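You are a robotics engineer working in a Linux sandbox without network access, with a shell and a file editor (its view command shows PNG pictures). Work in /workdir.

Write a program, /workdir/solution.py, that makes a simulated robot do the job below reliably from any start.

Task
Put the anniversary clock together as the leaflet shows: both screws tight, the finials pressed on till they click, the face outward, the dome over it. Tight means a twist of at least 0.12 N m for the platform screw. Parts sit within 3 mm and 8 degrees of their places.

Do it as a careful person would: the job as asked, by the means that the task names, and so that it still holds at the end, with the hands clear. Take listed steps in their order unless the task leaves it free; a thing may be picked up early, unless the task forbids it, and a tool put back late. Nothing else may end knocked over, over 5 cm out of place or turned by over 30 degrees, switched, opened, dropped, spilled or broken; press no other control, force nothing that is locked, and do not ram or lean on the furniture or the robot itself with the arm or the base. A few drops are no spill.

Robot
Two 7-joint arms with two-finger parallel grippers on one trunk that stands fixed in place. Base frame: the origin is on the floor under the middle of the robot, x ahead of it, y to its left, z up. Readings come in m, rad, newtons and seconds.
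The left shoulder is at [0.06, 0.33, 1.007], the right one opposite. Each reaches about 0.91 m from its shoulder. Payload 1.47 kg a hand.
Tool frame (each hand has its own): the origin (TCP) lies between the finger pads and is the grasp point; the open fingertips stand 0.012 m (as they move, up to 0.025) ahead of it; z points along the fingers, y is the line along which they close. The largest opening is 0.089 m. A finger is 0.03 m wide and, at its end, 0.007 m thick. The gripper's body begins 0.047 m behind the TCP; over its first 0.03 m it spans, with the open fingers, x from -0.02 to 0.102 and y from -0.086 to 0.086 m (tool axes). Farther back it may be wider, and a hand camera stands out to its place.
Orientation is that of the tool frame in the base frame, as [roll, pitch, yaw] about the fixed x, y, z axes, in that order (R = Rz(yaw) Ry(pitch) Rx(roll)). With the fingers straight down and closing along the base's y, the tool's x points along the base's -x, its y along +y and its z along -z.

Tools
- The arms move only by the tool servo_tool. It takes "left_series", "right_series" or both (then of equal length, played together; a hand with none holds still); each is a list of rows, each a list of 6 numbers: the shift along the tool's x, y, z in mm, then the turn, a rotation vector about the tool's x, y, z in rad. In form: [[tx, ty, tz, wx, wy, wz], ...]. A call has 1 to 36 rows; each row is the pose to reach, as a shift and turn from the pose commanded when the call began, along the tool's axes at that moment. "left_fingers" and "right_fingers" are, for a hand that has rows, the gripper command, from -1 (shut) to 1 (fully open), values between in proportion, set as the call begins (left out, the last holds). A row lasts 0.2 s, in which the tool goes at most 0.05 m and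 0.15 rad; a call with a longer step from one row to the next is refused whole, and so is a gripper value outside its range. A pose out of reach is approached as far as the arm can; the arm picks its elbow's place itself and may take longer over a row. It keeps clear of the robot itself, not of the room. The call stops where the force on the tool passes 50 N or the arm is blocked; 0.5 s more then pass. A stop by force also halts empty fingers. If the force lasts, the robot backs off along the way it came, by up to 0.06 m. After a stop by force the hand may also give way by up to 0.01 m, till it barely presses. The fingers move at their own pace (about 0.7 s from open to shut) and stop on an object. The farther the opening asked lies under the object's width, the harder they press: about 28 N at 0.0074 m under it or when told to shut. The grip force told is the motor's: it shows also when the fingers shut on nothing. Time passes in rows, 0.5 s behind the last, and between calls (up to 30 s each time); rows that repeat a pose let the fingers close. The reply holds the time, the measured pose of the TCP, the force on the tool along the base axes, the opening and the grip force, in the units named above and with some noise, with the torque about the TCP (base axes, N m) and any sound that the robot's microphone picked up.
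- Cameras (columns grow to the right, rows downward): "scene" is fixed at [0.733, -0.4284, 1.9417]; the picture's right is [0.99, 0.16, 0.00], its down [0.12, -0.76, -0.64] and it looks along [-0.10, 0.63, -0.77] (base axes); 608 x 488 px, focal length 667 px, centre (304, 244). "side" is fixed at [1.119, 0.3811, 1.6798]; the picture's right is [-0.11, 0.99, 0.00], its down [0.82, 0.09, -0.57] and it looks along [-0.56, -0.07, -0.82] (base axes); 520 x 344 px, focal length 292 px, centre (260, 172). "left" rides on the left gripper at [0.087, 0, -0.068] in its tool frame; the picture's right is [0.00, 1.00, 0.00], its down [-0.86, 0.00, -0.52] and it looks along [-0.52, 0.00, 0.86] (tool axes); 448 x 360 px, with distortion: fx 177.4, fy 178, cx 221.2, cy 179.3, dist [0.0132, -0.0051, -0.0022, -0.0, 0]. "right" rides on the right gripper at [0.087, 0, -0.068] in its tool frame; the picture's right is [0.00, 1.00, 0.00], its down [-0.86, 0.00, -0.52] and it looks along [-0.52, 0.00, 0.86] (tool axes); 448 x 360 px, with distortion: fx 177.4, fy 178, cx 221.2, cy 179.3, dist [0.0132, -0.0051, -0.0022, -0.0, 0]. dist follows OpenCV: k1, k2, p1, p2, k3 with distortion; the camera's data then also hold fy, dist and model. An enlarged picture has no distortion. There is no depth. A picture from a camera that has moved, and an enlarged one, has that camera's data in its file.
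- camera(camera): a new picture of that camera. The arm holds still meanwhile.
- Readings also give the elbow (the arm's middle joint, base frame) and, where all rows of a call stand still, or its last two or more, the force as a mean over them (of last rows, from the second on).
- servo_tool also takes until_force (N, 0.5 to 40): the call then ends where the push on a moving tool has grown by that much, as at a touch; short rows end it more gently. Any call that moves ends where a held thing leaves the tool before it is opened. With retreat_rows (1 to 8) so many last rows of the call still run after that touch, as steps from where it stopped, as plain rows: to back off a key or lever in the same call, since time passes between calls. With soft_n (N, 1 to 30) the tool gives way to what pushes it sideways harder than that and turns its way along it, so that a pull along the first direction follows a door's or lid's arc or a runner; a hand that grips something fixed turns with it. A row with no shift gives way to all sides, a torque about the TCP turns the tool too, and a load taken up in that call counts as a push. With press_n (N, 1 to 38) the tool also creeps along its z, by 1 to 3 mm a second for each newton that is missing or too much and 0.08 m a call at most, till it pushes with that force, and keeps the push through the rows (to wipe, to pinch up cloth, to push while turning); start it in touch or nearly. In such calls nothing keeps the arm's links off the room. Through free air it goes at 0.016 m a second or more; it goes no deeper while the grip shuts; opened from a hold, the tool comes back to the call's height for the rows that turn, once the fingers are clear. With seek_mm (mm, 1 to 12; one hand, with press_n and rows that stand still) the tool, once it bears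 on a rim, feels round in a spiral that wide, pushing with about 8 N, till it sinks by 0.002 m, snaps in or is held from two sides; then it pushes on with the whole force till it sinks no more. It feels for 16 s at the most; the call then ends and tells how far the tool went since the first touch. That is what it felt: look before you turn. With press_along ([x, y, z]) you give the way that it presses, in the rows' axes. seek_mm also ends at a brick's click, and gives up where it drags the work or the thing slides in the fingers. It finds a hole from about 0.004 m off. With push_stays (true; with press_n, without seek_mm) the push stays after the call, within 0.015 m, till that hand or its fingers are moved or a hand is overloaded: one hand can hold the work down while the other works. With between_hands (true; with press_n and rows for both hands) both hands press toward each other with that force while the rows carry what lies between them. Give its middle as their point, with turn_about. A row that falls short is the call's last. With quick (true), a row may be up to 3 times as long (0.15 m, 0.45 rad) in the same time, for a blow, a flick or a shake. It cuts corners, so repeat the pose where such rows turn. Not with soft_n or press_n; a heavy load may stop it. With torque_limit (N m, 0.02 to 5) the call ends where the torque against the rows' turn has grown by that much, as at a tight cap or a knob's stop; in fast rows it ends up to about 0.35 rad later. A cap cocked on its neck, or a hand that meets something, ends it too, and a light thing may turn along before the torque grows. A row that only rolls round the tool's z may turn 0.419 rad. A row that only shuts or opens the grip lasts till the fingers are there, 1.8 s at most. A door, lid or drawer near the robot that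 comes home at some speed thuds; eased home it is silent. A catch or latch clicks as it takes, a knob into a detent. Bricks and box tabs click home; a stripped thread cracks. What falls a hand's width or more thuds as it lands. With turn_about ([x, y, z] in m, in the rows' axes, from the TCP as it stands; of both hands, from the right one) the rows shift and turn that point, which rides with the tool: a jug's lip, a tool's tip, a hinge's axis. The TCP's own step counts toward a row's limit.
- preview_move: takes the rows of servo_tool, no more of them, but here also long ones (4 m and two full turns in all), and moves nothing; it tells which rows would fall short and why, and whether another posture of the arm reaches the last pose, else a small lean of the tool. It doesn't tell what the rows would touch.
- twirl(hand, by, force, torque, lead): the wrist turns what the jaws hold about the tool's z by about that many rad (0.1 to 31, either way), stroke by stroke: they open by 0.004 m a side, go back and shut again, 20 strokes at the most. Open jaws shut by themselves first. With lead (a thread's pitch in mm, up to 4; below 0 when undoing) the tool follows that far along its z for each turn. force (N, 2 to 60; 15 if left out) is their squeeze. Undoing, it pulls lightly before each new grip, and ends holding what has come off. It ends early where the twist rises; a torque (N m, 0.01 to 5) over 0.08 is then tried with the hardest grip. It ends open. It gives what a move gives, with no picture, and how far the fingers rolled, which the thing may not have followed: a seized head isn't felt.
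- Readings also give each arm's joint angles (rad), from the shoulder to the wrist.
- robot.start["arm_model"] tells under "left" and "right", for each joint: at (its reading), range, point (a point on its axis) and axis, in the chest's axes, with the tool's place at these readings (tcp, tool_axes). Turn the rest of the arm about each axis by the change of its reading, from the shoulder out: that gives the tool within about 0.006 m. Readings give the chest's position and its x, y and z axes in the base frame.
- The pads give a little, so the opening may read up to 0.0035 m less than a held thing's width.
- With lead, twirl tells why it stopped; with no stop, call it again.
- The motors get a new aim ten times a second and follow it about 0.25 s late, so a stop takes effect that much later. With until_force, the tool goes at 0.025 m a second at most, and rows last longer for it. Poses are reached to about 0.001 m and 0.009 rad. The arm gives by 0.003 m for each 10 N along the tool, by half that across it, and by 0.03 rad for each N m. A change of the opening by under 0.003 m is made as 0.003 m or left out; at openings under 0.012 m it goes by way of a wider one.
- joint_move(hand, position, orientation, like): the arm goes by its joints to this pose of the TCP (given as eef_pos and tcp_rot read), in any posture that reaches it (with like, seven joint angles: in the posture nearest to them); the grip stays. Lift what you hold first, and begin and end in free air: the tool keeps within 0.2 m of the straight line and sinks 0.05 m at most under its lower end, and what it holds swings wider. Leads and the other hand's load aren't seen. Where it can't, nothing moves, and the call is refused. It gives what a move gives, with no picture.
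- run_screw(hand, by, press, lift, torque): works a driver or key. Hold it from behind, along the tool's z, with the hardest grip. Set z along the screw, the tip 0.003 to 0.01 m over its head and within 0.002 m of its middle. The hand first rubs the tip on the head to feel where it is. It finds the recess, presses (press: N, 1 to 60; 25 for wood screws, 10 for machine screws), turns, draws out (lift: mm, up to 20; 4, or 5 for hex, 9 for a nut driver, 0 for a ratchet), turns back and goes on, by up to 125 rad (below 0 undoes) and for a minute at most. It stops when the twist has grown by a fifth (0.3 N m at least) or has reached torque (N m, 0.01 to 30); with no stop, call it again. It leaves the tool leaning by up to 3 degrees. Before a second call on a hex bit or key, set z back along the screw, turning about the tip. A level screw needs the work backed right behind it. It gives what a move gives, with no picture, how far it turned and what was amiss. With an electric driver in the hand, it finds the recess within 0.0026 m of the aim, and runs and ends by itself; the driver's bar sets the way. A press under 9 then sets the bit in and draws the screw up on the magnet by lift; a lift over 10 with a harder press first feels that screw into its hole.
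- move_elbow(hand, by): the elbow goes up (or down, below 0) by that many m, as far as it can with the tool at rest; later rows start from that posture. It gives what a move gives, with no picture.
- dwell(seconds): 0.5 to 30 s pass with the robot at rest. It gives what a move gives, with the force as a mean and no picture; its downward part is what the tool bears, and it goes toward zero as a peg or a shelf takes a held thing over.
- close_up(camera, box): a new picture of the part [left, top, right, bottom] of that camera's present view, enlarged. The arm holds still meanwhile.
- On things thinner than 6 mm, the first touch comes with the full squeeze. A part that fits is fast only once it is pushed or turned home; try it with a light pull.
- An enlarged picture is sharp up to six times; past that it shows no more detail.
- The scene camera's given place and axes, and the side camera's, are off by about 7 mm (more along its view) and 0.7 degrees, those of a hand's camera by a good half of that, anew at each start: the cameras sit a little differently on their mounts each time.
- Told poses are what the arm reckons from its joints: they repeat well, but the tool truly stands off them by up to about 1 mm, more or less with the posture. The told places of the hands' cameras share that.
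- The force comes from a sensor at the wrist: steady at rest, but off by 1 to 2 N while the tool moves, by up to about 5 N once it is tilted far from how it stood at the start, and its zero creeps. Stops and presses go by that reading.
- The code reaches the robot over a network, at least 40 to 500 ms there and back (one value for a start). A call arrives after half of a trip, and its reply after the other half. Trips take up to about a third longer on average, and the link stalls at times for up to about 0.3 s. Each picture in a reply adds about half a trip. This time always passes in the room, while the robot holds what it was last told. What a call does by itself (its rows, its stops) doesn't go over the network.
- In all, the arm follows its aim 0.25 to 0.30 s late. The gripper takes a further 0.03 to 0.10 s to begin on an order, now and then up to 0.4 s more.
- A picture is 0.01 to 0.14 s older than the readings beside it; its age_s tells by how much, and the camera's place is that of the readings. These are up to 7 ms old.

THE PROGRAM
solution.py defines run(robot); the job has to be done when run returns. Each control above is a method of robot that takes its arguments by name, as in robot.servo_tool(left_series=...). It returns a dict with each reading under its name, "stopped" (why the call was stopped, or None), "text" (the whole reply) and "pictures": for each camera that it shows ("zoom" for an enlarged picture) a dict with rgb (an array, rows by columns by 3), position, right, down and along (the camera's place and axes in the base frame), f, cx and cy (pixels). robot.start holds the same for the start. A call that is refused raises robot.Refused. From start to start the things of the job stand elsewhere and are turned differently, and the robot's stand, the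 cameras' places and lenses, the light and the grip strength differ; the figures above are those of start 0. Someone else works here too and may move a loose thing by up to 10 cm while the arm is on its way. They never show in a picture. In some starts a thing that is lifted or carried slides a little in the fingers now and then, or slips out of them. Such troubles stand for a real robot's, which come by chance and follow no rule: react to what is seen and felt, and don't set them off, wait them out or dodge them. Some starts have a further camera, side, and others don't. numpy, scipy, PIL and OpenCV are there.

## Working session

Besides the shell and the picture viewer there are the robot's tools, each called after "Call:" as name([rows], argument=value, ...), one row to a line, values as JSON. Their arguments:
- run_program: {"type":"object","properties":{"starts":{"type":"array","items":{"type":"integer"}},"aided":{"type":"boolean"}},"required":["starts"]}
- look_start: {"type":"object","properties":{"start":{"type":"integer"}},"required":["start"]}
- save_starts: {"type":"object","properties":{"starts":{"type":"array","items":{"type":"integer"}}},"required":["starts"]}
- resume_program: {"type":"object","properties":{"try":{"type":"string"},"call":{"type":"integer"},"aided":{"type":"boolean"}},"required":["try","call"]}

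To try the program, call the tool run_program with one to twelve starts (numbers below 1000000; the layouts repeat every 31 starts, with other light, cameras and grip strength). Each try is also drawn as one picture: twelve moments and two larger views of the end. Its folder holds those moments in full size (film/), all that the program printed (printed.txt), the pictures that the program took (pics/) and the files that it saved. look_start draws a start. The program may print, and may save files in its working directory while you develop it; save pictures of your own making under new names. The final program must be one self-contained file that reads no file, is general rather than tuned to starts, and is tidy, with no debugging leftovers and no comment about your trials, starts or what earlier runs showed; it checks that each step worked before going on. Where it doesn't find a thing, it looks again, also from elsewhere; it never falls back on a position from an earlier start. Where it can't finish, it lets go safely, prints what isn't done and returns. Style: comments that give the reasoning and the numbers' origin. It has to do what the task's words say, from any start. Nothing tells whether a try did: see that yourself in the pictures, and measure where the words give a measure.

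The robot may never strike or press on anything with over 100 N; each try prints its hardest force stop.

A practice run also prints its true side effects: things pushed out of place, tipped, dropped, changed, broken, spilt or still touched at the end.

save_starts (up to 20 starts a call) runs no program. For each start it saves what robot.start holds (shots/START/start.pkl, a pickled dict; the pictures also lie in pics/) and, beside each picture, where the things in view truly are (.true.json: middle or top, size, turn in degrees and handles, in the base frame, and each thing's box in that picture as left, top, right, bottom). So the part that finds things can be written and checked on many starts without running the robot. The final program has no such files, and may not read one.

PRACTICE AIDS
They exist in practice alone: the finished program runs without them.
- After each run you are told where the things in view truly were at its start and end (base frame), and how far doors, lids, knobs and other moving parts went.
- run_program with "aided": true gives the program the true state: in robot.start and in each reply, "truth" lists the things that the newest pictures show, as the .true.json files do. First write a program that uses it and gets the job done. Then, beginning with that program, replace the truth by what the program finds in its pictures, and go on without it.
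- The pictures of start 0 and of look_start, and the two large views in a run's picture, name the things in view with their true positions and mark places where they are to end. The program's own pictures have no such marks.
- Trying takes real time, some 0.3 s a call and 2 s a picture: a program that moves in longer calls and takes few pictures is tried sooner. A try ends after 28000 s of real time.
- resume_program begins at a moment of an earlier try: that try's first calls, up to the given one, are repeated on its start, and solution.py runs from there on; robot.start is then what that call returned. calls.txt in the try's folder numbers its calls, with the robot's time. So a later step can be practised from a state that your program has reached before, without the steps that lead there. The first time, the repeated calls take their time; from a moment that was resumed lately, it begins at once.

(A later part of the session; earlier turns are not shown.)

```bash
cd /workdir; cat src/f_world.py
```

```text
# ---------------------------------------------------------------- kinds of part, and how each can be held

def spins(n):
    return np.array([turn(z=2 * np.pi * k / n) for k in range(n)])


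class Grip:
    """The tool's pose in a part's frame when the pads, this far apart, hold it at this point."""

    def __init__(self, pose, point, width, cost, rough=False):
        self.pose, self.point, self.width, self.cost = pose, point, width, cost
        self.rough = rough    # the part may turn anyhow as the fingers close
        self.axial, self.camera_high = pose[2, 2] < -0.999, pose[2, 0] > -0.72


class Hold:
    """A place to pinch (mm): its height and x in the part, azimuths of the closing line, width between the pads.

    depths: how far the fingertips may pass that place, the best first; leans: the angles (degrees)
    that the fingers may make with the part's axis; offsets: how far the place may lie off the pads' middle.
    """

    axes = np.eye(4)

    def __init__(self, height, azimuths, width, depths, leans=range(0, 91, 15), cost=0.0, offsets=(0, 6, 10), x=0):
        self.point, self.azimuths, self.width, self.depths = np.array([x, 0, height]) * MM, azimuths, width, depths
        self.leans, self.cost, self.offsets = leans, cost, offsets

    def grips(self, solid):
        point, width = self.point, self.width * MM
        boxes = hand_boxes(width)
        for bearing, lean, offset, depth in itertools.product(
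                self.azimuths, {s * a for a in self.leans for s in SIDES},
                {s * x for x in self.offsets for s in SIDES}, self.depths):
            pose = (shift(*point) @ self.axes @ turn(z=np.radians(bearing - 90)) @ turn(y=np.pi + np.radians(lean))
                    @ shift(-offset * MM, 0, depth * MM - fingertip(width)))
            gaps = box_gaps(solid.cloud, pose, boxes, 1)
            if gaps[:3].min() > -0.4 * MM and gaps[3:].min() > 4 * MM:
                yield Grip(pose, point, width, self.cost + abs(lean) / 90 + (offset / 16) ** 2
                           + 0.25 * self.depths.index(depth))


class EndHold(Hold):
    """By both ends: the only hold on a round part that lies crosswise so far away that the hand must lean out to it."""

    axes = frame([0, 0, 0], [1, 0, 0], [0, 1, 0])

    def __init__(self, length):
        super().__init__(length / 2, (90, 270), length, (4.5, 3.2), (0,), 1.5, (0, 8, 11.5))


class Kind:
    """symmetry: the turns that leave the part looking the same.

    rests: the ways it can lie on a flat top, the handiest first: each as the tilt of its axis and
    the azimuth, in its own frame, of the side that is then uppermost (degrees).
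    """

    def __init__(self, name, solid, symmetry, rests, holds):
        self.name, self.solid, self.symmetry, self.holds = name, solid, symmetry, holds
        self.count = {"weight": 4, "pillar": 2, "screw": 2, "finial": 2}.get(name, 1)
        self.round, self.rests = len(symmetry) > 4, [self.resting(*rest) for rest in rests]

    def resting(self, tilt, side=0):
        """The pose in which it lies like that at height zero, with its middle over the origin."""
        T = turn(y=-np.radians(tilt)) @ turn(z=-np.radians(side))
        return shift(*-apply(T, self.solid.middle)[:2], -apply(T, self.solid.points)[:, 2].min()) @ T

    def nearest_rest(self, pose):
        """Number of the rest that a pose is most like."""
        ups = (pose @ self.symmetry)[:, 2, :3]
        return int(np.argmax([(ups @ rest[2, :3]).max() for rest in self.rests]))

    def grips(self):
        return [grip for hold in self.holds for grip in hold.grips(self.solid)]


def with_ends_swapped(turns, height):
    return np.concatenate([turns, turns @ shift(z=height * MM) @ turn(y=np.pi)])


ROUND = spins(24)
KINDS = {kind.name: kind for kind in [
    Kind("base", BASE, spins(2), [(0,)], []),
    Kind("pendulum", PENDULUM, spins(4), [(0,), (23,), (109,)], [
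        Hold(45, (0, 22.5, 45, 67.5), 12.9, (7,), range(0, 76, 15), offsets=(0, 8))]),
    Kind("weight", WEIGHT, with_ends_swapped(spins(48), 15.8), [(0,), (90,)], [
        Hold(7.9, (90,), 16, (5.5, 4), (0, 8, 15, 30, 45, 60, 75, 90), offsets=(0, 9, 11.5)), EndHold(15.8)]),
    Kind("pillar", PILLAR, with_ends_swapped(ROUND, PILLAR_HEIGHT), [(0,), (90,)], [
        Hold(PILLAR_HEIGHT - 2, (90,), 15.2, (16,), (0,), offsets=(0,)),
        Hold(38, (90,), 13.8, (5,), (60, 75, 90), 0.3, (0,)),
        Hold(38, (90,), 15.2, (5,), (15, 30, 45), 0.5, (0, 8)), EndHold(PILLAR_HEIGHT)]),
    Kind("platform", PLATFORM, spins(2), [(0,), (90, 90), (146, 90)], [
        Hold(2.1, (90,), 28, (6, 3, 1.3), (0, 10, 20, 30, 45), offsets=(0, 11)),
        # Flat on the ground, leaning fingers have only their round corners for it: 0.7 mm over its underside.
        *[Hold(2.1, (90,), 28, (3.5 - 2.1 / np.cos(np.radians(lean)),), (lean,), 1 + x / 10, (12.2,), x)
          for lean in (20, 30, 40, 50) for x in (0, 10, 22)],
        Hold(9, range(0, 180, 20), 3.6, (3.2,), (30, 45, 55), 6.0, (12.2,), 12)]),
    Kind("screw", SCREW, ROUND, [(0,), (46,), (180,)], [
        # By the flange, for the pads would climb over the head. They end 1.4 mm short of the fingertips.
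        Hold(4.7, (90,), 12.3, (3.1,), (0,), offsets=(0, 6, 11.5)),
        Hold(4.7, (90,), 12.3, (3.5,), range(10, 91, 10), 1.5, (0, 11.5)),
        Hold(4.7, (90,), 12.3, (2.8,), (135, 150, 180), 1.5, (0, 11.5))]),
    Kind("movement", MOVEMENT, spins(1), [(0,), (90, 270), (90, 0), (90, 180), (101, 90)], [
        Hold(26, (90, 270), 22, (10, 5), range(0, 91, 15), offsets=(0, 8)),
        Hold(30, (0, 180), 48, (6,), range(0, 91, 15), 0.6, (0, 8))]),
    Kind("finial", FINIAL, ROUND, [(0,), (90,)], [
        Hold(10, (90,), 11.7, (6.5, 4), range(0, 151, 15), offsets=(0, 7, 11.5)), EndHold(31)]),
    Kind("face", FACE, spins(1), [(90, 270), (90, 90)], [
        Hold(42, (0, 180), 49.6, (7, 4), (0, 15, 30, 45), offsets=(0, 9)),
        Hold(40, (0, 180), 49.6, (1,), (45, 60, 75, 90), 1.0, (0, 11.5))]),
    Kind("screwdriver", SCREWDRIVER, ROUND, [(83,)], [
        Hold(76, (90,), 34.6, (6, 3.5, 1), (25, 35, 45, 55, 65, 75, 83), offsets=(0, 6))]),
    Kind("dome", DOME, ROUND, [(0,)], [Hold(186, (90,), 22, (8, 5), range(0, 61, 15))])]}


# The screwdriver turns best held from behind, but lies too low to be taken so. One hand takes it by the neck,
# with its camera toward the tip, and leaves the other one the rest of the handle. A lean of 10 degrees adds reach.
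BY_NECK = [g for g in Hold(44, (90,), 28.8, (6, 3), (75, 83, 90), offsets=(0,)).grips(SCREWDRIVER) if g.pose[2, 0] < 0]
FROM_BEHIND = list(Hold(80, (90,), 34.6, (13,), (0, 10), offsets=(0,)).grips(SCREWDRIVER))

# Nor can one hand turn over a screw that stands on its head. It takes the shank with the fingers' round corners,
# 0.8 mm short of the flange; that leaves room for the other hand's fingers, if they close crosswise to these.
BY_SHANK = list(Hold(0.1, (90,), 4.7, (FINGER_CORNER,), (125, 135, 145), offsets=(FINGER_HALF - FINGER_CORNER,)).grips(SCREW))
BY_FLANGE = list(Hold(4.7, (90,), 12.3, (2.8,), (0,), offsets=(0, 11)).grips(SCREW))


def rough_grips(thing, floor):
    """Pinches of a part just as it lies, from all sides and as deep as the floor allows; for when its holds are blocked."""
    points = apply(thing.pose, thing.solid.cloud)
    for yaw, lean, offset in itertools.product(ROUND, (0, 0.25, -0.25, 0.5, -0.5), (0, 7, -7, 12, -12)):
        T = shift(*thing.middle) @ yaw @ turn(y=np.pi + lean) @ shift(x=offset * MM)
        x, y, _ = apply(inv(T), points).T
        y = y[np.abs(x) < FINGER_HALF * MM]
        width = round(np.ptp(y), 3)
        T = T @ shift(0, (y.min() + y.max()) / 2, -fingertip(width))
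        depth = min((apply(T, hand_corners(hand_boxes(width)))[:, 2].min() - floor - MM) / np.cos(lean), 6 * MM)
        if depth > 0 and width < 0.07:
            yield Grip(inv(thing.pose) @ T @ shift(z=depth), thing.solid.middle, width,
                       4 + abs(lean) + (offset / 16) ** 2 + 30 * width, rough=True)


class Thing:
    def __init__(self, solid, pose, kind=None, share=1.0):
        self.solid, self.pose, self.kind = solid, pose, kind
        self.share = share  # of its outline that was borne out when it was found
        self.host = None    # what it is fitted on

    @property
    def middle(self):
        return apply(self.pose, self.solid.middle)

    @property
    def placed(self):
        return self.solid, self.pose


def part(name, pose, share=1.0):
    return Thing(KINDS[name].solid, pose, KINDS[name], share)


# ---------------------------------------------------------------- what stands where, and the room left for a hand

class World:
    def __init__(self, table):
        self.table, self.boards, self.scenery, self.parts = table, [], [], []
        self.top = None     # outline of the table's top
        self.unseen = 0.0   # up to this height (base frame) there may be things not yet found

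    def doubt(self):
        """Till the next survey, ways lead over the top of the leaflet, which is the tallest thing."""
        self.unseen = self.table + LEAFLET.high[2] + 0.02

    @property
    def centre(self):
        """Midway between the boards, with x from the left one to the right one."""
        left, right = (b.pose[:3, 3] for b in self.boards)
        return frame((left + right) / 2, UP, right - left)

    @property
    def things(self):
        return self.boards + self.scenery + self.parts

    def ground(self, points):
        """Height of the table or board under each point."""
        points = np.asarray(points, float)
        z = np.full(points.shape[:-1], self.table)
        for b in self.boards:
            on = (np.abs(apply(inv(b.pose), points)[..., :2]) < b.solid.high[:2]).all(-1)
            z = np.where(on, self.table + BOARD_THICK, z)
        return z

    def shift_with_load(self, thing, pose):
        """Give a thing a new pose, and take along what is fitted on it."""
        for other in self.parts:
            if other.host is thing:
                self.shift_with_load(other, pose @ inv(thing.pose) @ other.pose)
        thing.pose = pose

    def near(self, point, radius, but=()):
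        """(solid, pose) of the things about a point, to be drawn with one that is being fitted."""
        return [t.placed for t in self.things if t not in but and norm(t.middle - point) < radius + t.solid.radius]


class Room:
    """The world's obstacles as points: all of them near the fingers, one in 10 mm for the rest of the hand."""

    def __init__(self, world, but=(), extra=()):
        self.world, self.to_centre, self.half_width = world, inv(world.centre), 0.61
        clouds = [apply(T, solid.cloud) for solid, T in [t.placed for t in world.things if t not in but] + list(extra)]
        self.fine = np.vstack(clouds + [np.zeros((1, 3))])
        self.coarse = np.asfortranarray(thinned(self.fine, 0.01), np.float32)
        self.tree, self.coarse_tree = (cKDTree(points, balanced_tree=False) for points in (self.fine, self.coarse))

    def pierced(self, tools, boxes):
        """A quick test of many poses at once: whether something lies right within the hand."""
        probes = boxes.mean(1)[:, None] + np.diff(boxes, axis=1) * np.outer([-0.5, 0, 0.5], [0, 0, 1])
        radii = np.repeat(np.diff(boxes, axis=1).min((1, 2)) / 2, 3)
        probes[..., 2] = np.clip(probes[..., 2], boxes[:, :1, 2] + radii[::3, None], boxes[:, 1:, 2] - radii[::3, None])
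        probes = np.vstack([*probes, *probes * [1, -1, 1]])
        points = tools[:, None, :3, 3] + np.einsum("kij,pj->kpi", tools[:, :3, :3], probes)
        return (self.coarse_tree.query(points, distance_upper_bound=radii.max())[0] < np.tile(radii, 2)).any(1)

    def gap(self, T, boxes, corners, exact=True):
        """Room between the hand and the things, and between the fingers and the ground.

        Only the fingers may come really close: the rest of the hand is known less well.
        """
        gaps = box_gaps(self.coarse, T, boxes) - 5 * MM
        if exact and gaps[:3].min() < 8 * MM:
            low, high = boxes[:3, 0].min(0), boxes[:3, 1].max(0)
            close = self.tree.query_ball_point(apply(T, [0, 0, (low[2] + high[2]) / 2]), np.hypot(high[1], 0.039) + 8 * MM)
            gaps[:3] = np.minimum(box_gaps(self.fine[close], T, boxes[:3], 1) - [0, 0, 1.5 * MM], 8 * MM)
        points = apply(T, corners)
        height = points[:, 2] - self.world.ground(points) - np.where(corners[:, 2] < -0.04, 6 * MM, 0)
        return min(gaps.min(), self.wall_gap(T, corners) + 0.015 * (not exact)), height.min()

    def wall_gap(self, T, corners):
        """The table fills a recess 1.3 m wide; the forearm joins the wrist sideways, and needs more room."""
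        aside = np.abs(apply(self.to_centre @ T, corners)[:, 0]) + np.where(corners[:, 2] < -0.2, 0.07, 0)
        return self.half_width - aside.max()

    def load_gap(self, solid, T):
        """Room round the bounding box of a thing that is carried."""
        box, lowest = np.array([[solid.low, solid.high]]) - solid.middle, apply(T, solid.points)
        return min(box_gaps(self.coarse, T @ shift(*solid.middle), box)[0] - 3 * MM,
                   (lowest[:, 2] - self.world.ground(lowest)).min())

    def free(self, arm, T, opening):
        """Room for the hand, its load and the forearm on the way somewhere."""
        boxes, corners = hand_shape(round(opening, 3))
        gap = min(self.gap(T, boxes, corners, exact=False))
        if arm.held:
            gap = min(gap, self.load_gap(arm.held[0].solid, T @ arm.held[1]))
        wrist = arm.wrist(T)
        forearm = wrist + np.outer([0, 0.25, 0.5], arm.shoulder + 0.25 * UP - wrist)
        return min(gap, lengths(self.coarse[:, None] - forearm).min() - 0.06)

    def elbow_gap(self, arm, elbow):
        return min(0.55 - abs(apply(self.to_centre, elbow)[0]), elbow[0] - arm.shoulder[0] + arm.rear)

    def suits(self, arm, T):
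        """Whether the arm truly reaches a pose, with room for its elbow; strain is only a quick estimate."""
        joints = arm.posture(T)
        return joints is not None and self.elbow_gap(arm, arm.chain(joints)[1][3]) > -0.01


@functools.lru_cache(maxsize=256)
def hand_shape(opening, gap=None):
    boxes = hand_boxes(opening, gap)
    return boxes, hand_corners(boxes)


def route(arm, room, goal, opening):
    """A short way to a pose that keeps 12 mm from everything; right at a tight end less will do.

    Rows never set the elbow right again, and can leave the wrist flipped over; so the hand only goes up and
    down by rows, and crosses by the joints into a posture of our choice.
    Returns the stations up, the postures across and the stations down.
    """
    # A hand that starts far out to the side shows that there is room there.
    room.half_width -= min(room.wall_gap(arm.pose, hand_shape(round(opening, 3))[1]), 0)
    ends = (arm.pose, arm.reading("joint angles")), (goal, arm.posture(goal))
    ample, at_ends = 0.012, [room.free(arm, T, opening) - 2 * MM for T, _ in ends]

    def lifted(T, height, back):
        out = T.copy()
        out[:3, 3] += back * unit((arm.shoulder - T[:3, 3]) * [1, 1, 0])
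        out[2, 3] = max(out[2, 3], height)
        return out

    def follow(end, A, B, joints):
        for share in np.linspace(0, 1, int(norm(A[:3, 3] - B[:3, 3]) / 0.015 + 1.99))[1:]:
            T = A + (B - A) * share
            wanted = min(ample, at_ends[end] + 0.15 * norm((T - ends[end][0])[:2, 3]))
            if joints is not None:
                joints = arm.solve(T, joints) if room.free(arm, T, opening) > wanted else None
            if joints is None or not elbow_clear(joints) or abs(joints[2]) > max(ELBOW_ASIDE, abs(ends[end][1][2])) + 0.2:
                return None
        return joints

    def elbow_clear(joints):
        return room.elbow_gap(arm, arm.chain(joints)[1][3]) > min(room.elbow_gap(arm, arm.reading("elbow")), 0) - 0.02

    @functools.cache
    def leg(end, height, back):
        """From an end up to that height: straight up while the arm reaches, then back toward the shoulder."""
        T, joints = ends[end]
        top = lifted(T, height, back)
        for share in (1, 0.6, 0.3, 0) if back else (1,):
            knee = lifted(T, T[2, 3] + share * (height - T[2, 3]), 0)
            reached = follow(end, knee, top, follow(end, T, knee, joints))
            if reached is not None:
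                return [B for A, B in ((T, knee), (knee, top)) if not np.allclose(A, B)], reached
        return None

    def crossing(a, b, splits=2):
        """Postures that lead from a to b. The joints move evenly, so the tool sags on a long swing; that one is split."""
        A, B = arm.chain(a)[0], arm.chain(b)[0]
        n = int(norm(A[:3, 3] - B[:3, 3]) / 0.02 + np.abs(a - b).max() / 0.12) + 2
        for share in sorted(np.arange(1, n) / n, key=lambda share: abs(share - 0.5)):
            T = arm.chain(a + (b - a) * share)[0]
            # Well within what joint_move allows, so that it takes this plain way.
            if T[2, 3] < min(A[2, 3], B[2, 3]) - 0.03 or norm((T - A - (B - A) * share)[:3, 3]) > 0.12:
                T = arm.chain((a + b) / 2)[0]
                T[:3, 3] = (A + B)[:3, 3] / 2
                for middle in (arm.solve(T, (a + b) / 2, [0] * 6), arm.posture(T), (a + b) / 2) if splits else ():
                    first = middle is not None and crossing(a, middle, splits - 1)
                    second = first and crossing(middle, b, splits - 1)
                    if second:
                        return first + second
                return None
            if not elbow_clear(a + (b - a) * share) or room.free(arm, T, opening) < ample or T[2, 3] < lowest:
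                return None
        return [b]

    backs = 0, 0.04, 0.08, 0.14, 0.22
    for lowest in sorted({room.world.unseen, 0}, reverse=True):    # over all that may stand unseen, if the arm can
        low = max(min(T[2, 3] for T, _ in ends), lowest + 0.03)
        for _, height, back in sorted((rise + 1.2 * back, low + rise, back) for back in backs
                                      for rise in (0, 0.03, 0.06, 0.1, 0.14, 0.18, 0.23, 0.29, 0.36)):
            up, down = (next(filter(None, (leg(end, height, b) for b in backs if b >= back)), None) for end in (0, 1))
            postures = up and down and crossing(up[1], down[1])
            if postures:
                return up[0], postures, down[0][::-1][1:] + [goal] * bool(down[0])
    raise Stuck("no free way for the hand")


# ---------------------------------------------------------------- choosing a grip

OPEN_BY = 6 * MM    # round a part that is to be picked up
LET_GO_BY = 4 * MM  # from one that is set down


def backed(T, way):
    """The tool's pose that much higher, as nearly as it can go without moving along its closing line."""
    return shift(*(way * unit(UP - T[:3, 1] * T[2, 1]))) @ T


def tightness(gap, ample, least):
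    return np.inf if gap < least else 2.0 * max(1 - gap / ample, 0) ** 2


class Stances:
    """The ways for one arm to have a part at one of some poses, with each grip; coming and going straight up."""

    def __init__(self, arm, room, grips, poses, rise, spare, costs=0.0):
        self.arm, self.room, self.grips, self.poses, self.rise, self.spare = arm, room, grips, poses, rise, spare
        self.tools = poses[None] @ np.array([g.pose for g in grips])[:, None]
        lean = np.arccos(np.clip(-self.tools[..., 2, 2], -1, 1))
        roll = np.arcsin(np.minimum(np.abs(self.tools[..., 2, 1]), 1))
        self.rough = (np.maximum(arm.strain(self.tools), arm.strain(shift(z=rise) @ self.tools))
                      + 0.3 * lean + 2 * roll + np.where(roll > 0.5, np.inf, 0) + costs)
        for g in range(len(grips)):
            lowest = (self.shape(g)[1] @ self.tools[g, :, 2, :3].T).min(0) + self.tools[g, :, 2, 3]
            self.rough[g, lowest < room.world.table + 0.4 * MM] = np.inf
        self.bound, self.known = self.rough.min(1), {}

    def shape(self, g):
        return hand_shape(self.grips[g].width + self.spare, self.grips[g].width)

    def cost(self, g, k, limit=np.inf):
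        shape = self.shape(g)
        gap, height = self.room.gap(self.tools[g, k], *shape)
        cost = self.rough[g, k] + tightness(gap, 5 * MM, 0.5 * MM) + tightness(height, 2 * MM, 0.4 * MM) / 2
        for up in np.arange(0.012, self.rise + 0.011, 0.012):
            if cost < limit:
                higher = self.room.gap(backed(self.tools[g, k], up), *shape)[0]
                if higher < gap:
                    cost, gap = cost + tightness(higher, 5 * MM, 0.5 * MM), higher
        leaning = self.tools[g, k, 2, 2] > -0.95
        if cost < limit and leaning and not self.room.suits(self.arm, raised(self.tools[g, k], self.rise)):
            return np.inf
        return cost

    def best(self, g):
        """Cost and number of the best pose for this grip."""
        if g not in self.known:
            self.known[g] = self.search(g)
        return self.known[g]

    def search(self, g):
        best, order = (np.inf, None), np.argsort(self.rough[g])[:min(100, np.isfinite(self.rough[g]).sum())]
        for k in order[~self.room.pierced(self.tools[g, order], self.shape(g)[0])]:
            if self.rough[g, k] >= best[0]:
                break
            best = min(best, (self.cost(g, k, best[0]), k), key=lambda pair: pair[0])
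        return best


class Strokes(Stances):
    """Stances all round a screw, 15 degrees apart; a stroke needs so many steps of them in a row, clockwise."""

    STEPS = 7

    def search(self, g):
        costs = [self.cost(g, k) if np.isfinite(rough) else np.inf for k, rough in enumerate(self.rough[g])]
        worst = np.max([np.roll(costs, step) for step in range(self.STEPS + 1)], axis=0)
        return worst.min(), int(worst.argmin())


class Plan:
    def __init__(self, cost=np.inf, thing=None, arm=None, grip=None, poses=(None,), spare=OPEN_BY, seat=None):
        self.cost, self.thing, self.arm, self.grip, self.spare = cost, thing, arm, grip, spare
        self.poses, self.taken, self.put = poses, poses[0], poses[-1]    # the part's pose at each end
        self.seat = seat    # None if it is only set down
        self.passes_to = None   # the other hand's plan, if that one gets the part from this one


def best_plan(thing, *ends, seat=None):
    """The cheapest grip that suits these ends of a carry."""
    plan, grips = Plan(), ends[0].grips
    bounds = np.array([g.cost for g in grips]) + sum(end.bound for end in ends)
    for g in np.argsort(bounds):
        cost, poses = bounds[g], []
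        for end in ends:
            if cost < plan.cost:
                more, k = end.best(g)
                cost += more - end.bound[g]
                poses.append(None if k is None else end.poses[k])
        if cost < plan.cost:
            plan = Plan(cost, thing, ends[0].arm, grips[g], poses, ends[0].spare, seat)
    return plan


def cheapest(plans):
    return min(plans, key=lambda plan: plan.cost, default=Plan())
```

```bash
cd /workdir; grep -h -A1 REFUSED runs/05[3-6]_*/log.txt | cut -c1-420 | head -30; cat dev/dbg.py; cat dev/off.py; cat dev/t11.py; cat dev/lg2.sh
```

```text
   #147 REFUSED joint_move it found no way there; nothing moved [-0.02  0.06  0.27  2.02 -0.38  0.64  1.42] from [-0.311, -0.162, -0.093, 2.506, -1.765, -0.276, 1.47] [ 0.63 -0.22  1.01] other [0.4422, 0.4484, 1.2068]
   #149 jm right dt 2.0 dq 0.75 dp 0.24 miss 0.08 1.2 [-0.7 -0.1  0.5  1.4 -2.2 -0.3  2.1]  
   #150 REFUSED joint_move it found no way there; nothing moved [-0.51 -0.09  0.33  1.35 -1.44  0.41  1.43] from [-0.773, -0.093, 0.545, 1.356, -2.166, -0.339, 2.155] [ 0.62 -0.45  1.55] other [0.4421, 0.4485, 1.2069]
TROUBLE joint_move was refused: it found no way there; nothing moved ['work', 'bring', 'take', 'hand_over', 'travel', 'park', 'cross_over', 'swing_to', 'use', 'call']
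--
   #143 REFUSED joint_move it found no way there; nothing moved [ 0.18  0.16  0.17  2.21 -0.55  0.1   1.59] from [-0.714, -0.066, 0.351, 2.36, -1.909, -0.307, 1.635] [ 0.62 -0.1   0.95] other [0.442, 0.4483, 1.2072]
   #145 jm right dt 2.0 dq 0.76 dp 0.25 miss 0.12 0.7 [-0.8 -0.1  0.5  1.4 -2.1 -0.4  2.1]  
   #146 REFUSED joint_move it found no way there; nothing moved [-0.57 -0.12  0.36  1.37 -1.39  0.4   1.38] from [-0.838, -0.129, 0.574, 1.365, -2.157, -0.36, 2.147] [ 0.61 -0.45  1.56] other [0.442, 0.4482, 1.2073]
TROUBLE joint_move was refused: it found no way there; nothing moved ['work', 'bring', 'take', 'hand_over', 'travel', 'park', 'cross_over', 'swing_to', 'use', 'call']
--
   #276 REFUSED joint_move it found no way there; nothing moved [ 0.24  0.16  0.15  2.15 -0.34  0.24  1.35] from [-0.428, -0.087, 0.072, 2.421, -1.759, -0.255, 1.515] [ 0.62 -0.1   0.95] other [0.442, 0.4481, 1.2068]
   #278 jm right dt 2.1 dq 0.79 dp 0.25 miss 0.02 0.6 [-0.7 -0.1  0.5  1.4 -2.1 -0.3  2.1]  
   #279 REFUSED joint_move it found no way there; nothing moved [-0.52 -0.13  0.32  1.38 -1.41  0.41  1.42] from [-0.717, -0.145, 0.468, 1.41, -2.119, -0.323, 2.126] [ 0.61 -0.45  1.56] other [0.442, 0.4482, 1.2068]
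TROUBLE joint_move was refused: it found no way there; nothing moved ['work', 'bring', 'take', 'hand_over', 'travel', 'park', 'cross_over', 'swing_to', 'use', 'call']
import pickle, time, traceback
np.set_printoptions(suppress=True, linewidth=200, precision=2)
NAMES={'clock base':'base','pendulum':'pendulum','pendulum weight':'weight','pillar':'pillar','platform':'platform','clock movement':'movement','clock face':'face','clear dome':'dome','platform screw':'screw','finial':'finial','stubby screwdriver':'screwdriver'}
def overlay(view,items,others=()):
    im=view.rgb[:,:,::-1].copy()
    for solid,T in items:
        pl,n,wi,wo=outline(view,solid,T,others,4)
        for p,w in zip(view.project(apply(T,pl)),wi):
            cv2.circle(im,(int(round(p[0]*16)),int(round(p[1]*16))),8,(255,0,255) if w==BRASS else (0,0,255),-1,cv2.LINE_AA,4)
    return im
LOG=open('log.txt','a') if not globals().get('OFFLINE') else None
def log(*a):
    if LOG: print(*a,file=LOG,flush=True)
    elif globals().get('VERBOSE',1): print(*a)
QL=[]
class Counted:
    def __init__(s,r): s.r=r; s.n=globals().get('CALL0',0); s.start=r.start; s.Refused=r.Refused; s.truth=r.start.get('truth'); s.last=r.start
    def __getattr__(s,k):
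        f=getattr(s.r,k)
        def g(**a):
            s.n+=1
            try: out=f(**a)
            except s.Refused as e:
                h=a.get('hand','left'); log('   #%d REFUSED'%s.n,k,e,np.array(a.get('like',0)),'from',s.last[h+'_joint angles'],np.array(a.get('position',0)),'other',s.last[HANDS[h=='left']+'_eef_pos']); raise
            if out.get('truth'): s.truth=out['truth']
            if k=='joint_move':
                h=a['hand']; d=np.array(out[h+'_joint angles'])-a['like']; log('   #%d jm'%s.n,h,'dt %.1f'%(out['t']-s.last['t']),'dq %.2f'%np.abs(np.array(a['like'])-s.last[h+'_joint angles']).max(),'dp %.2f'%norm(np.array(a['position'])-s.last[h+'_eef_pos']),'miss %.2f %.1f'%(norm(d),1000*norm(np.array(a['position'])-out[h+'_eef_pos'])),np.array(a['like']).round(1),out['stopped'] or '',out.get('heard') or '')
            elif k not in('close_up','servo_tool','camera','dwell'): log('   #%d'%s.n,k,a,'->',{q:v for q,v in out.items() if not q.startswith(('left','right','chest','text','pictures','truth'))})
            elif out.get('heard') or (out.get('stopped') and 'until_force' not in a): log('   #%d'%s.n,k,'heard',out.get('heard'),'stopped',out.get('stopped'))
            if any('out of reach' in q for q in out) or 'blocked' in str(out.get('stopped')):
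                h=a.get('hand') or ('left' if 'left_series' in a else 'right')
                log('   #%d SHORT'%s.n,h,'pos',out[h+'_eef_pos'],'rot',out[h+'_tcp_rot'],'q',out[h+'_joint angles'],'elbow',out[h+'_elbow'],'rows',len(a.get(h+'_series',[])),np.round(a.get(h+'_series',[[0]])[-1],2),'from',s.last[h+'_eef_pos'],s.last[h+'_tcp_rot'],s.last[h+'_joint angles'])
            if k in('servo_tool','joint_move','twirl','move_elbow'):
                h=a.get('hand') or ('left' if 'left_series' in a else 'right')
                QL.append((s.n,h,k,a.get(h+'_series'),*[[r[h+'_'+x] for x in('eef_pos','tcp_rot','joint angles','elbow')] for r in(s.last,out)]))
                if len(QL)%20==0: pickle.dump(QL,open('q.pkl','wb'))
            if 'left_eef_pos' in out: s.last=out
            return out
        return g
class Noting:
    def dump(self,f,v,**k): pickle.dump(dict(rgb=v.rgb,f=v.f,c=v.centre,told=v.told,off=v.eye.offset,red=v.eye.table_red,arm=[x.name for x in self.arms if x.eye is v.eye][0],w=[x.opening for x in self.arms if x.eye is v.eye][0],world=self.state(),**k),open(f+'.pkl','wb'))
    def note(self,tag,*a):
        if tag=='survey':
            for k,v in enumerate(a[0]):
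                cv2.imwrite('n%04d_pan%d.jpg'%(self.robot.n,k),overlay(v,[t.placed for t in self.world.things]))
                if globals().get('KEEP'): self.dump('n%04d_pan%d'%(self.robot.n,k),v)
            a=['table %.4f'%self.world.table]+['\n      %s %s t%.0f'%(p.kind.name,(p.middle*1000).round(0),np.degrees(angle(p.pose[:3,2],UP))) for p in self.world.parts if not p.host]
        if tag=='step' and self.base and LOG: self.save(''.join(c for c in a[0].replace('fit the','').replace('to go','') if c.isalnum()))
        if len(a)>=3 and isinstance(a[0],Thing):
            th,T,views=a[:3]; nm=th.kind.name if th.kind else 'bit'
            others=self.world.near(th.middle,th.solid.radius+.06,[th]+[x.held[0] for x in self.arms if x.held]) if th.kind else ()
            for k,v in enumerate(views):
                f='n%04d_%s_%s%d'%(self.robot.n,tag.replace(' ',''),nm,k)
                cv2.imwrite(f+'.jpg',overlay(v,[(th.solid,T)],others))
                if globals().get('KEEP'): self.dump(f,v,T=T,T0=th.pose,name=nm,held=[(x.held[0].kind.name,x.held[1]) for x in self.arms if x.held])
            a=(nm,(apply(T,th.solid.middle)*1000).round(1),'tilt %.1f'%np.degrees(angle(T[:3,2],UP)))+a[3:]
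        log('#%d t=%.0f'%(self.robot.n,self.link.reply['t']),tag,*[round(float(x),4) if isinstance(x,float) else x for x in a])
    def free_hands(self):
        import sys
        if sys.exc_info()[1]: log('TROUBLE',sys.exc_info()[1],[f.name for f in traceback.extract_tb(sys.exc_info()[2])]); self.ntroubles=getattr(self,'ntroubles',0)+1
        super().free_hands()
        if getattr(self,'ntroubles',0)>=globals().get('MAXT',99): self.TRIES=0
    def state(self):
        P=self.world.parts; W=self.world
        return dict(n=self.robot.n,table=W.table,top=W.top,boards=[b.pose for b in W.boards],scenery=[b.pose for b in W.scenery],parts=[(p.kind.name,p.pose,P.index(p.host) if p.host else None) for p in P],
          seats=[(P.index(s.thing) if s.thing else None,s.snug,s.tight) for s in self.seats],cradle=self.cradle,eyes=[(a.eye.offset,a.eye.table_red) for a in self.arms],
          lens={h:{k:self.lens[h][k] for k in('f','cx','cy')} for h in HANDS},arm_model=self.robot.start['arm_model'],reply={k:v for k,v in self.link.reply.items() if k not in('pictures','text','truth','arm_model')})
    def save(self,name): pickle.dump(self.state(),open('s%04d_%s.pkl'%(self.robot.n,name),'wb'))
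    def restore(self,s):
        W=self.world=World(s['table']); W.top=s['top']; W.boards=[Thing(b,T) for b,T in zip((LEFT_BOARD,RIGHT_BOARD),s['boards'])]; W.scenery=[Thing(LEAFLET,T) for T in s['scenery']]
        P=W.parts=[part(n,T) for n,T,h in s['parts']]
        for p,(n,T,h) in zip(P,s['parts']): p.host=None if h is None else P[h]
        for q,(i,a,b) in zip(self.seats,s['seats']): q.thing=None if i is None else P[i]; q.snug,q.tight=a,b
        self.base=next(p for p in P if p.kind.name=='base'); self.cradle=s['cradle']; self.vantages={k:[] for k in range(3)}
        for a,(o,g) in zip(self.arms,s['eyes']): a.eye.offset,a.eye.table_red=o,g
        self.restored=True; self.settle_in()
    def survey(self,afresh=False):
        if getattr(self,'restored',False): self.restored=False
        else: super().survey(afresh)
class Dev(Noting,Job): pass
def begin(cls,robot):
    r=Counted(robot); s=min(map(pickle.loads,STATE),key=lambda s:sum(norm(np.array(s['reply'][h+'_eef_pos'])-robot.start[h+'_eef_pos']) for h in HANDS)) if 'STATE' in globals() else None
    if s: r.n=globals().get("CALL0",s["n"]); r.start=dict(r.start); r.start['arm_model']=s['arm_model']; r.start['pictures']={h:dict(s['lens'][h],rgb=np.zeros((360,448,3),np.uint8)) for h in HANDS}
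    j=cls(r); j.seats=[q for q in j.seats if q.kind.name not in globals().get('SKIP',())]
    if s: j.restore(s)
    return j
def run(robot):
    t0=time.time(); j=begin(Dev,robot)
    try: j.work()
    except Exception: print(traceback.format_exc()[-200:]); log(traceback.format_exc())
    try: j.finish()
    except Exception: log(traceback.format_exc())
    pickle.dump(QL,open('q.pkl','wb')); print('calls',j.robot.n,'t %.0f real %.0f'%(j.link.reply['t'],time.time()-t0))
OFFLINE=1
exec(open('/workdir/dev/tools.py').read()); load(); exec(open('/workdir/dev/dbg.py').read().replace('def overlay','def overlay2').replace('overlay(v','overlay2(v'))
class FakeRobot:
    """goes wherever it is told; no contacts"""
    Refused=RuntimeError
    def __init__(s,start=1,reply=None):
        s.start=pk('/workdir/shots/%d/start.pkl'%start); s.start.update(reply or {}); s.n=0; s.r={k:v for k,v in s.start.items() if k!='pictures'}; s.r['stopped']=None; s.rows=0
    def pose(s,h):
        T=shift(*s.r[h+'_eef_pos']); T[:3,:3]=Rotation.from_euler('xyz',s.r[h+'_tcp_rot']).as_matrix(); return T
    def servo_tool(s,**a):
        s.n+=1; s.r=dict(s.r)
        for h in HANDS:
            if h+'_series' in a:
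                rows=np.array(a[h+'_series']); assert 1<=len(rows)<=36; s.rows+=len(rows); P=[np.eye(4)]+[from_row(r*[MM,MM,MM,1,1,1]) for r in rows]
                for A,B in zip(P,P[1:]): d=to_row(inv(A)@B); assert norm(d[:3])<.05 and norm(d[3:])<.15,d
                T=s.pose(h)@P[-1]; s.r[h+'_eef_pos']=T[:3,3]; s.r[h+'_tcp_rot']=Rotation.from_matrix(T[:3,:3]).as_euler('xyz')
                arm=s.arms[HANDS.index(h)]; q=np.array(s.r[h+'_joint angles']); T0=T@inv(P[-1])
                for X in P[1:]:
                    q=arm.solve(T0@X,q); assert q is not None,'row out of reach'
                s.r[h+'_joint angles']=q; s.r[h+'_elbow']=arm.chain(q)[1][3]
                if h+'_fingers' in a: s.r[h+'_gripper_width']=.0445*(1+a[h+'_fingers'])
        return s.r
    def joint_move(s,hand,position,orientation,like):
        s.n+=1; s.r=dict(s.r); s.r.update({hand+'_eef_pos':position,hand+'_tcp_rot':orientation,hand+'_joint angles':like,hand+'_elbow':s.arms[HANDS.index(hand)].chain(np.array(like))[1][3]}); return s.r
def offline(f=None,start=1,cls=None):
    s=None
    if f: s=pk(glob.glob(f)[0]) if isinstance(f,str) else f; s=s.get('world',s)
    j=(cls or Dev)(FakeRobot(start,s and s['reply']))
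    j.robot.arms=j.arms
    if s: j.restore(s); j.restored=False
    return j
def saved_view(j,f):
    d=pk(f); v=loadview(f,j.arms[HANDS.index(d['arm'])].eye); v.hidden_by=[(fingers(d['w']),v.tool)]; return v
import warnings; warnings.simplefilter('ignore')
exec(open('/workdir/dev/off.py').read()); VERBOSE=0
for f in sorted(sum((glob.glob(p) for p in sys.argv[1:]),[])):
    d=pk(f); s=int(f.split('start')[1].split('/')[0]); j=offline(f,s)
    vs=[saved_view(j,g) for g in sorted(glob.glob(f[:-5]+'?.pkl'))]
    th=min(j.world.parts,key=lambda p:norm(p.pose-d['T0'])); t0=time.time()
    T,sh=j.likeliest_pose(th,vs); m=lambda T:(apply(T,th.solid.middle)*1000).round(1); tl=lambda T:np.degrees(angle(T[:3,2],UP))
    print(f[-45:],'survey',m(d['T0']),'t%.0f'%tl(d['T0']),'old',m(d['T']),'t%.0f'%tl(d['T']),'new',m(T),'t%.0f %.2f %.1fs'%(tl(T),sh,time.time()-t0),flush=True)
#!/bin/bash
# lg2.sh RUN [extra-skip-regex] : very compact log
grep -v "jm \|^      \|base turn\|step fit\|without\|plan \|line up\|last look${2:+\|$2}" /workdir/runs/$1/log.txt | sed 's/  */ /g; s/\[.work., //' | cut -c1-${W:-125}
```

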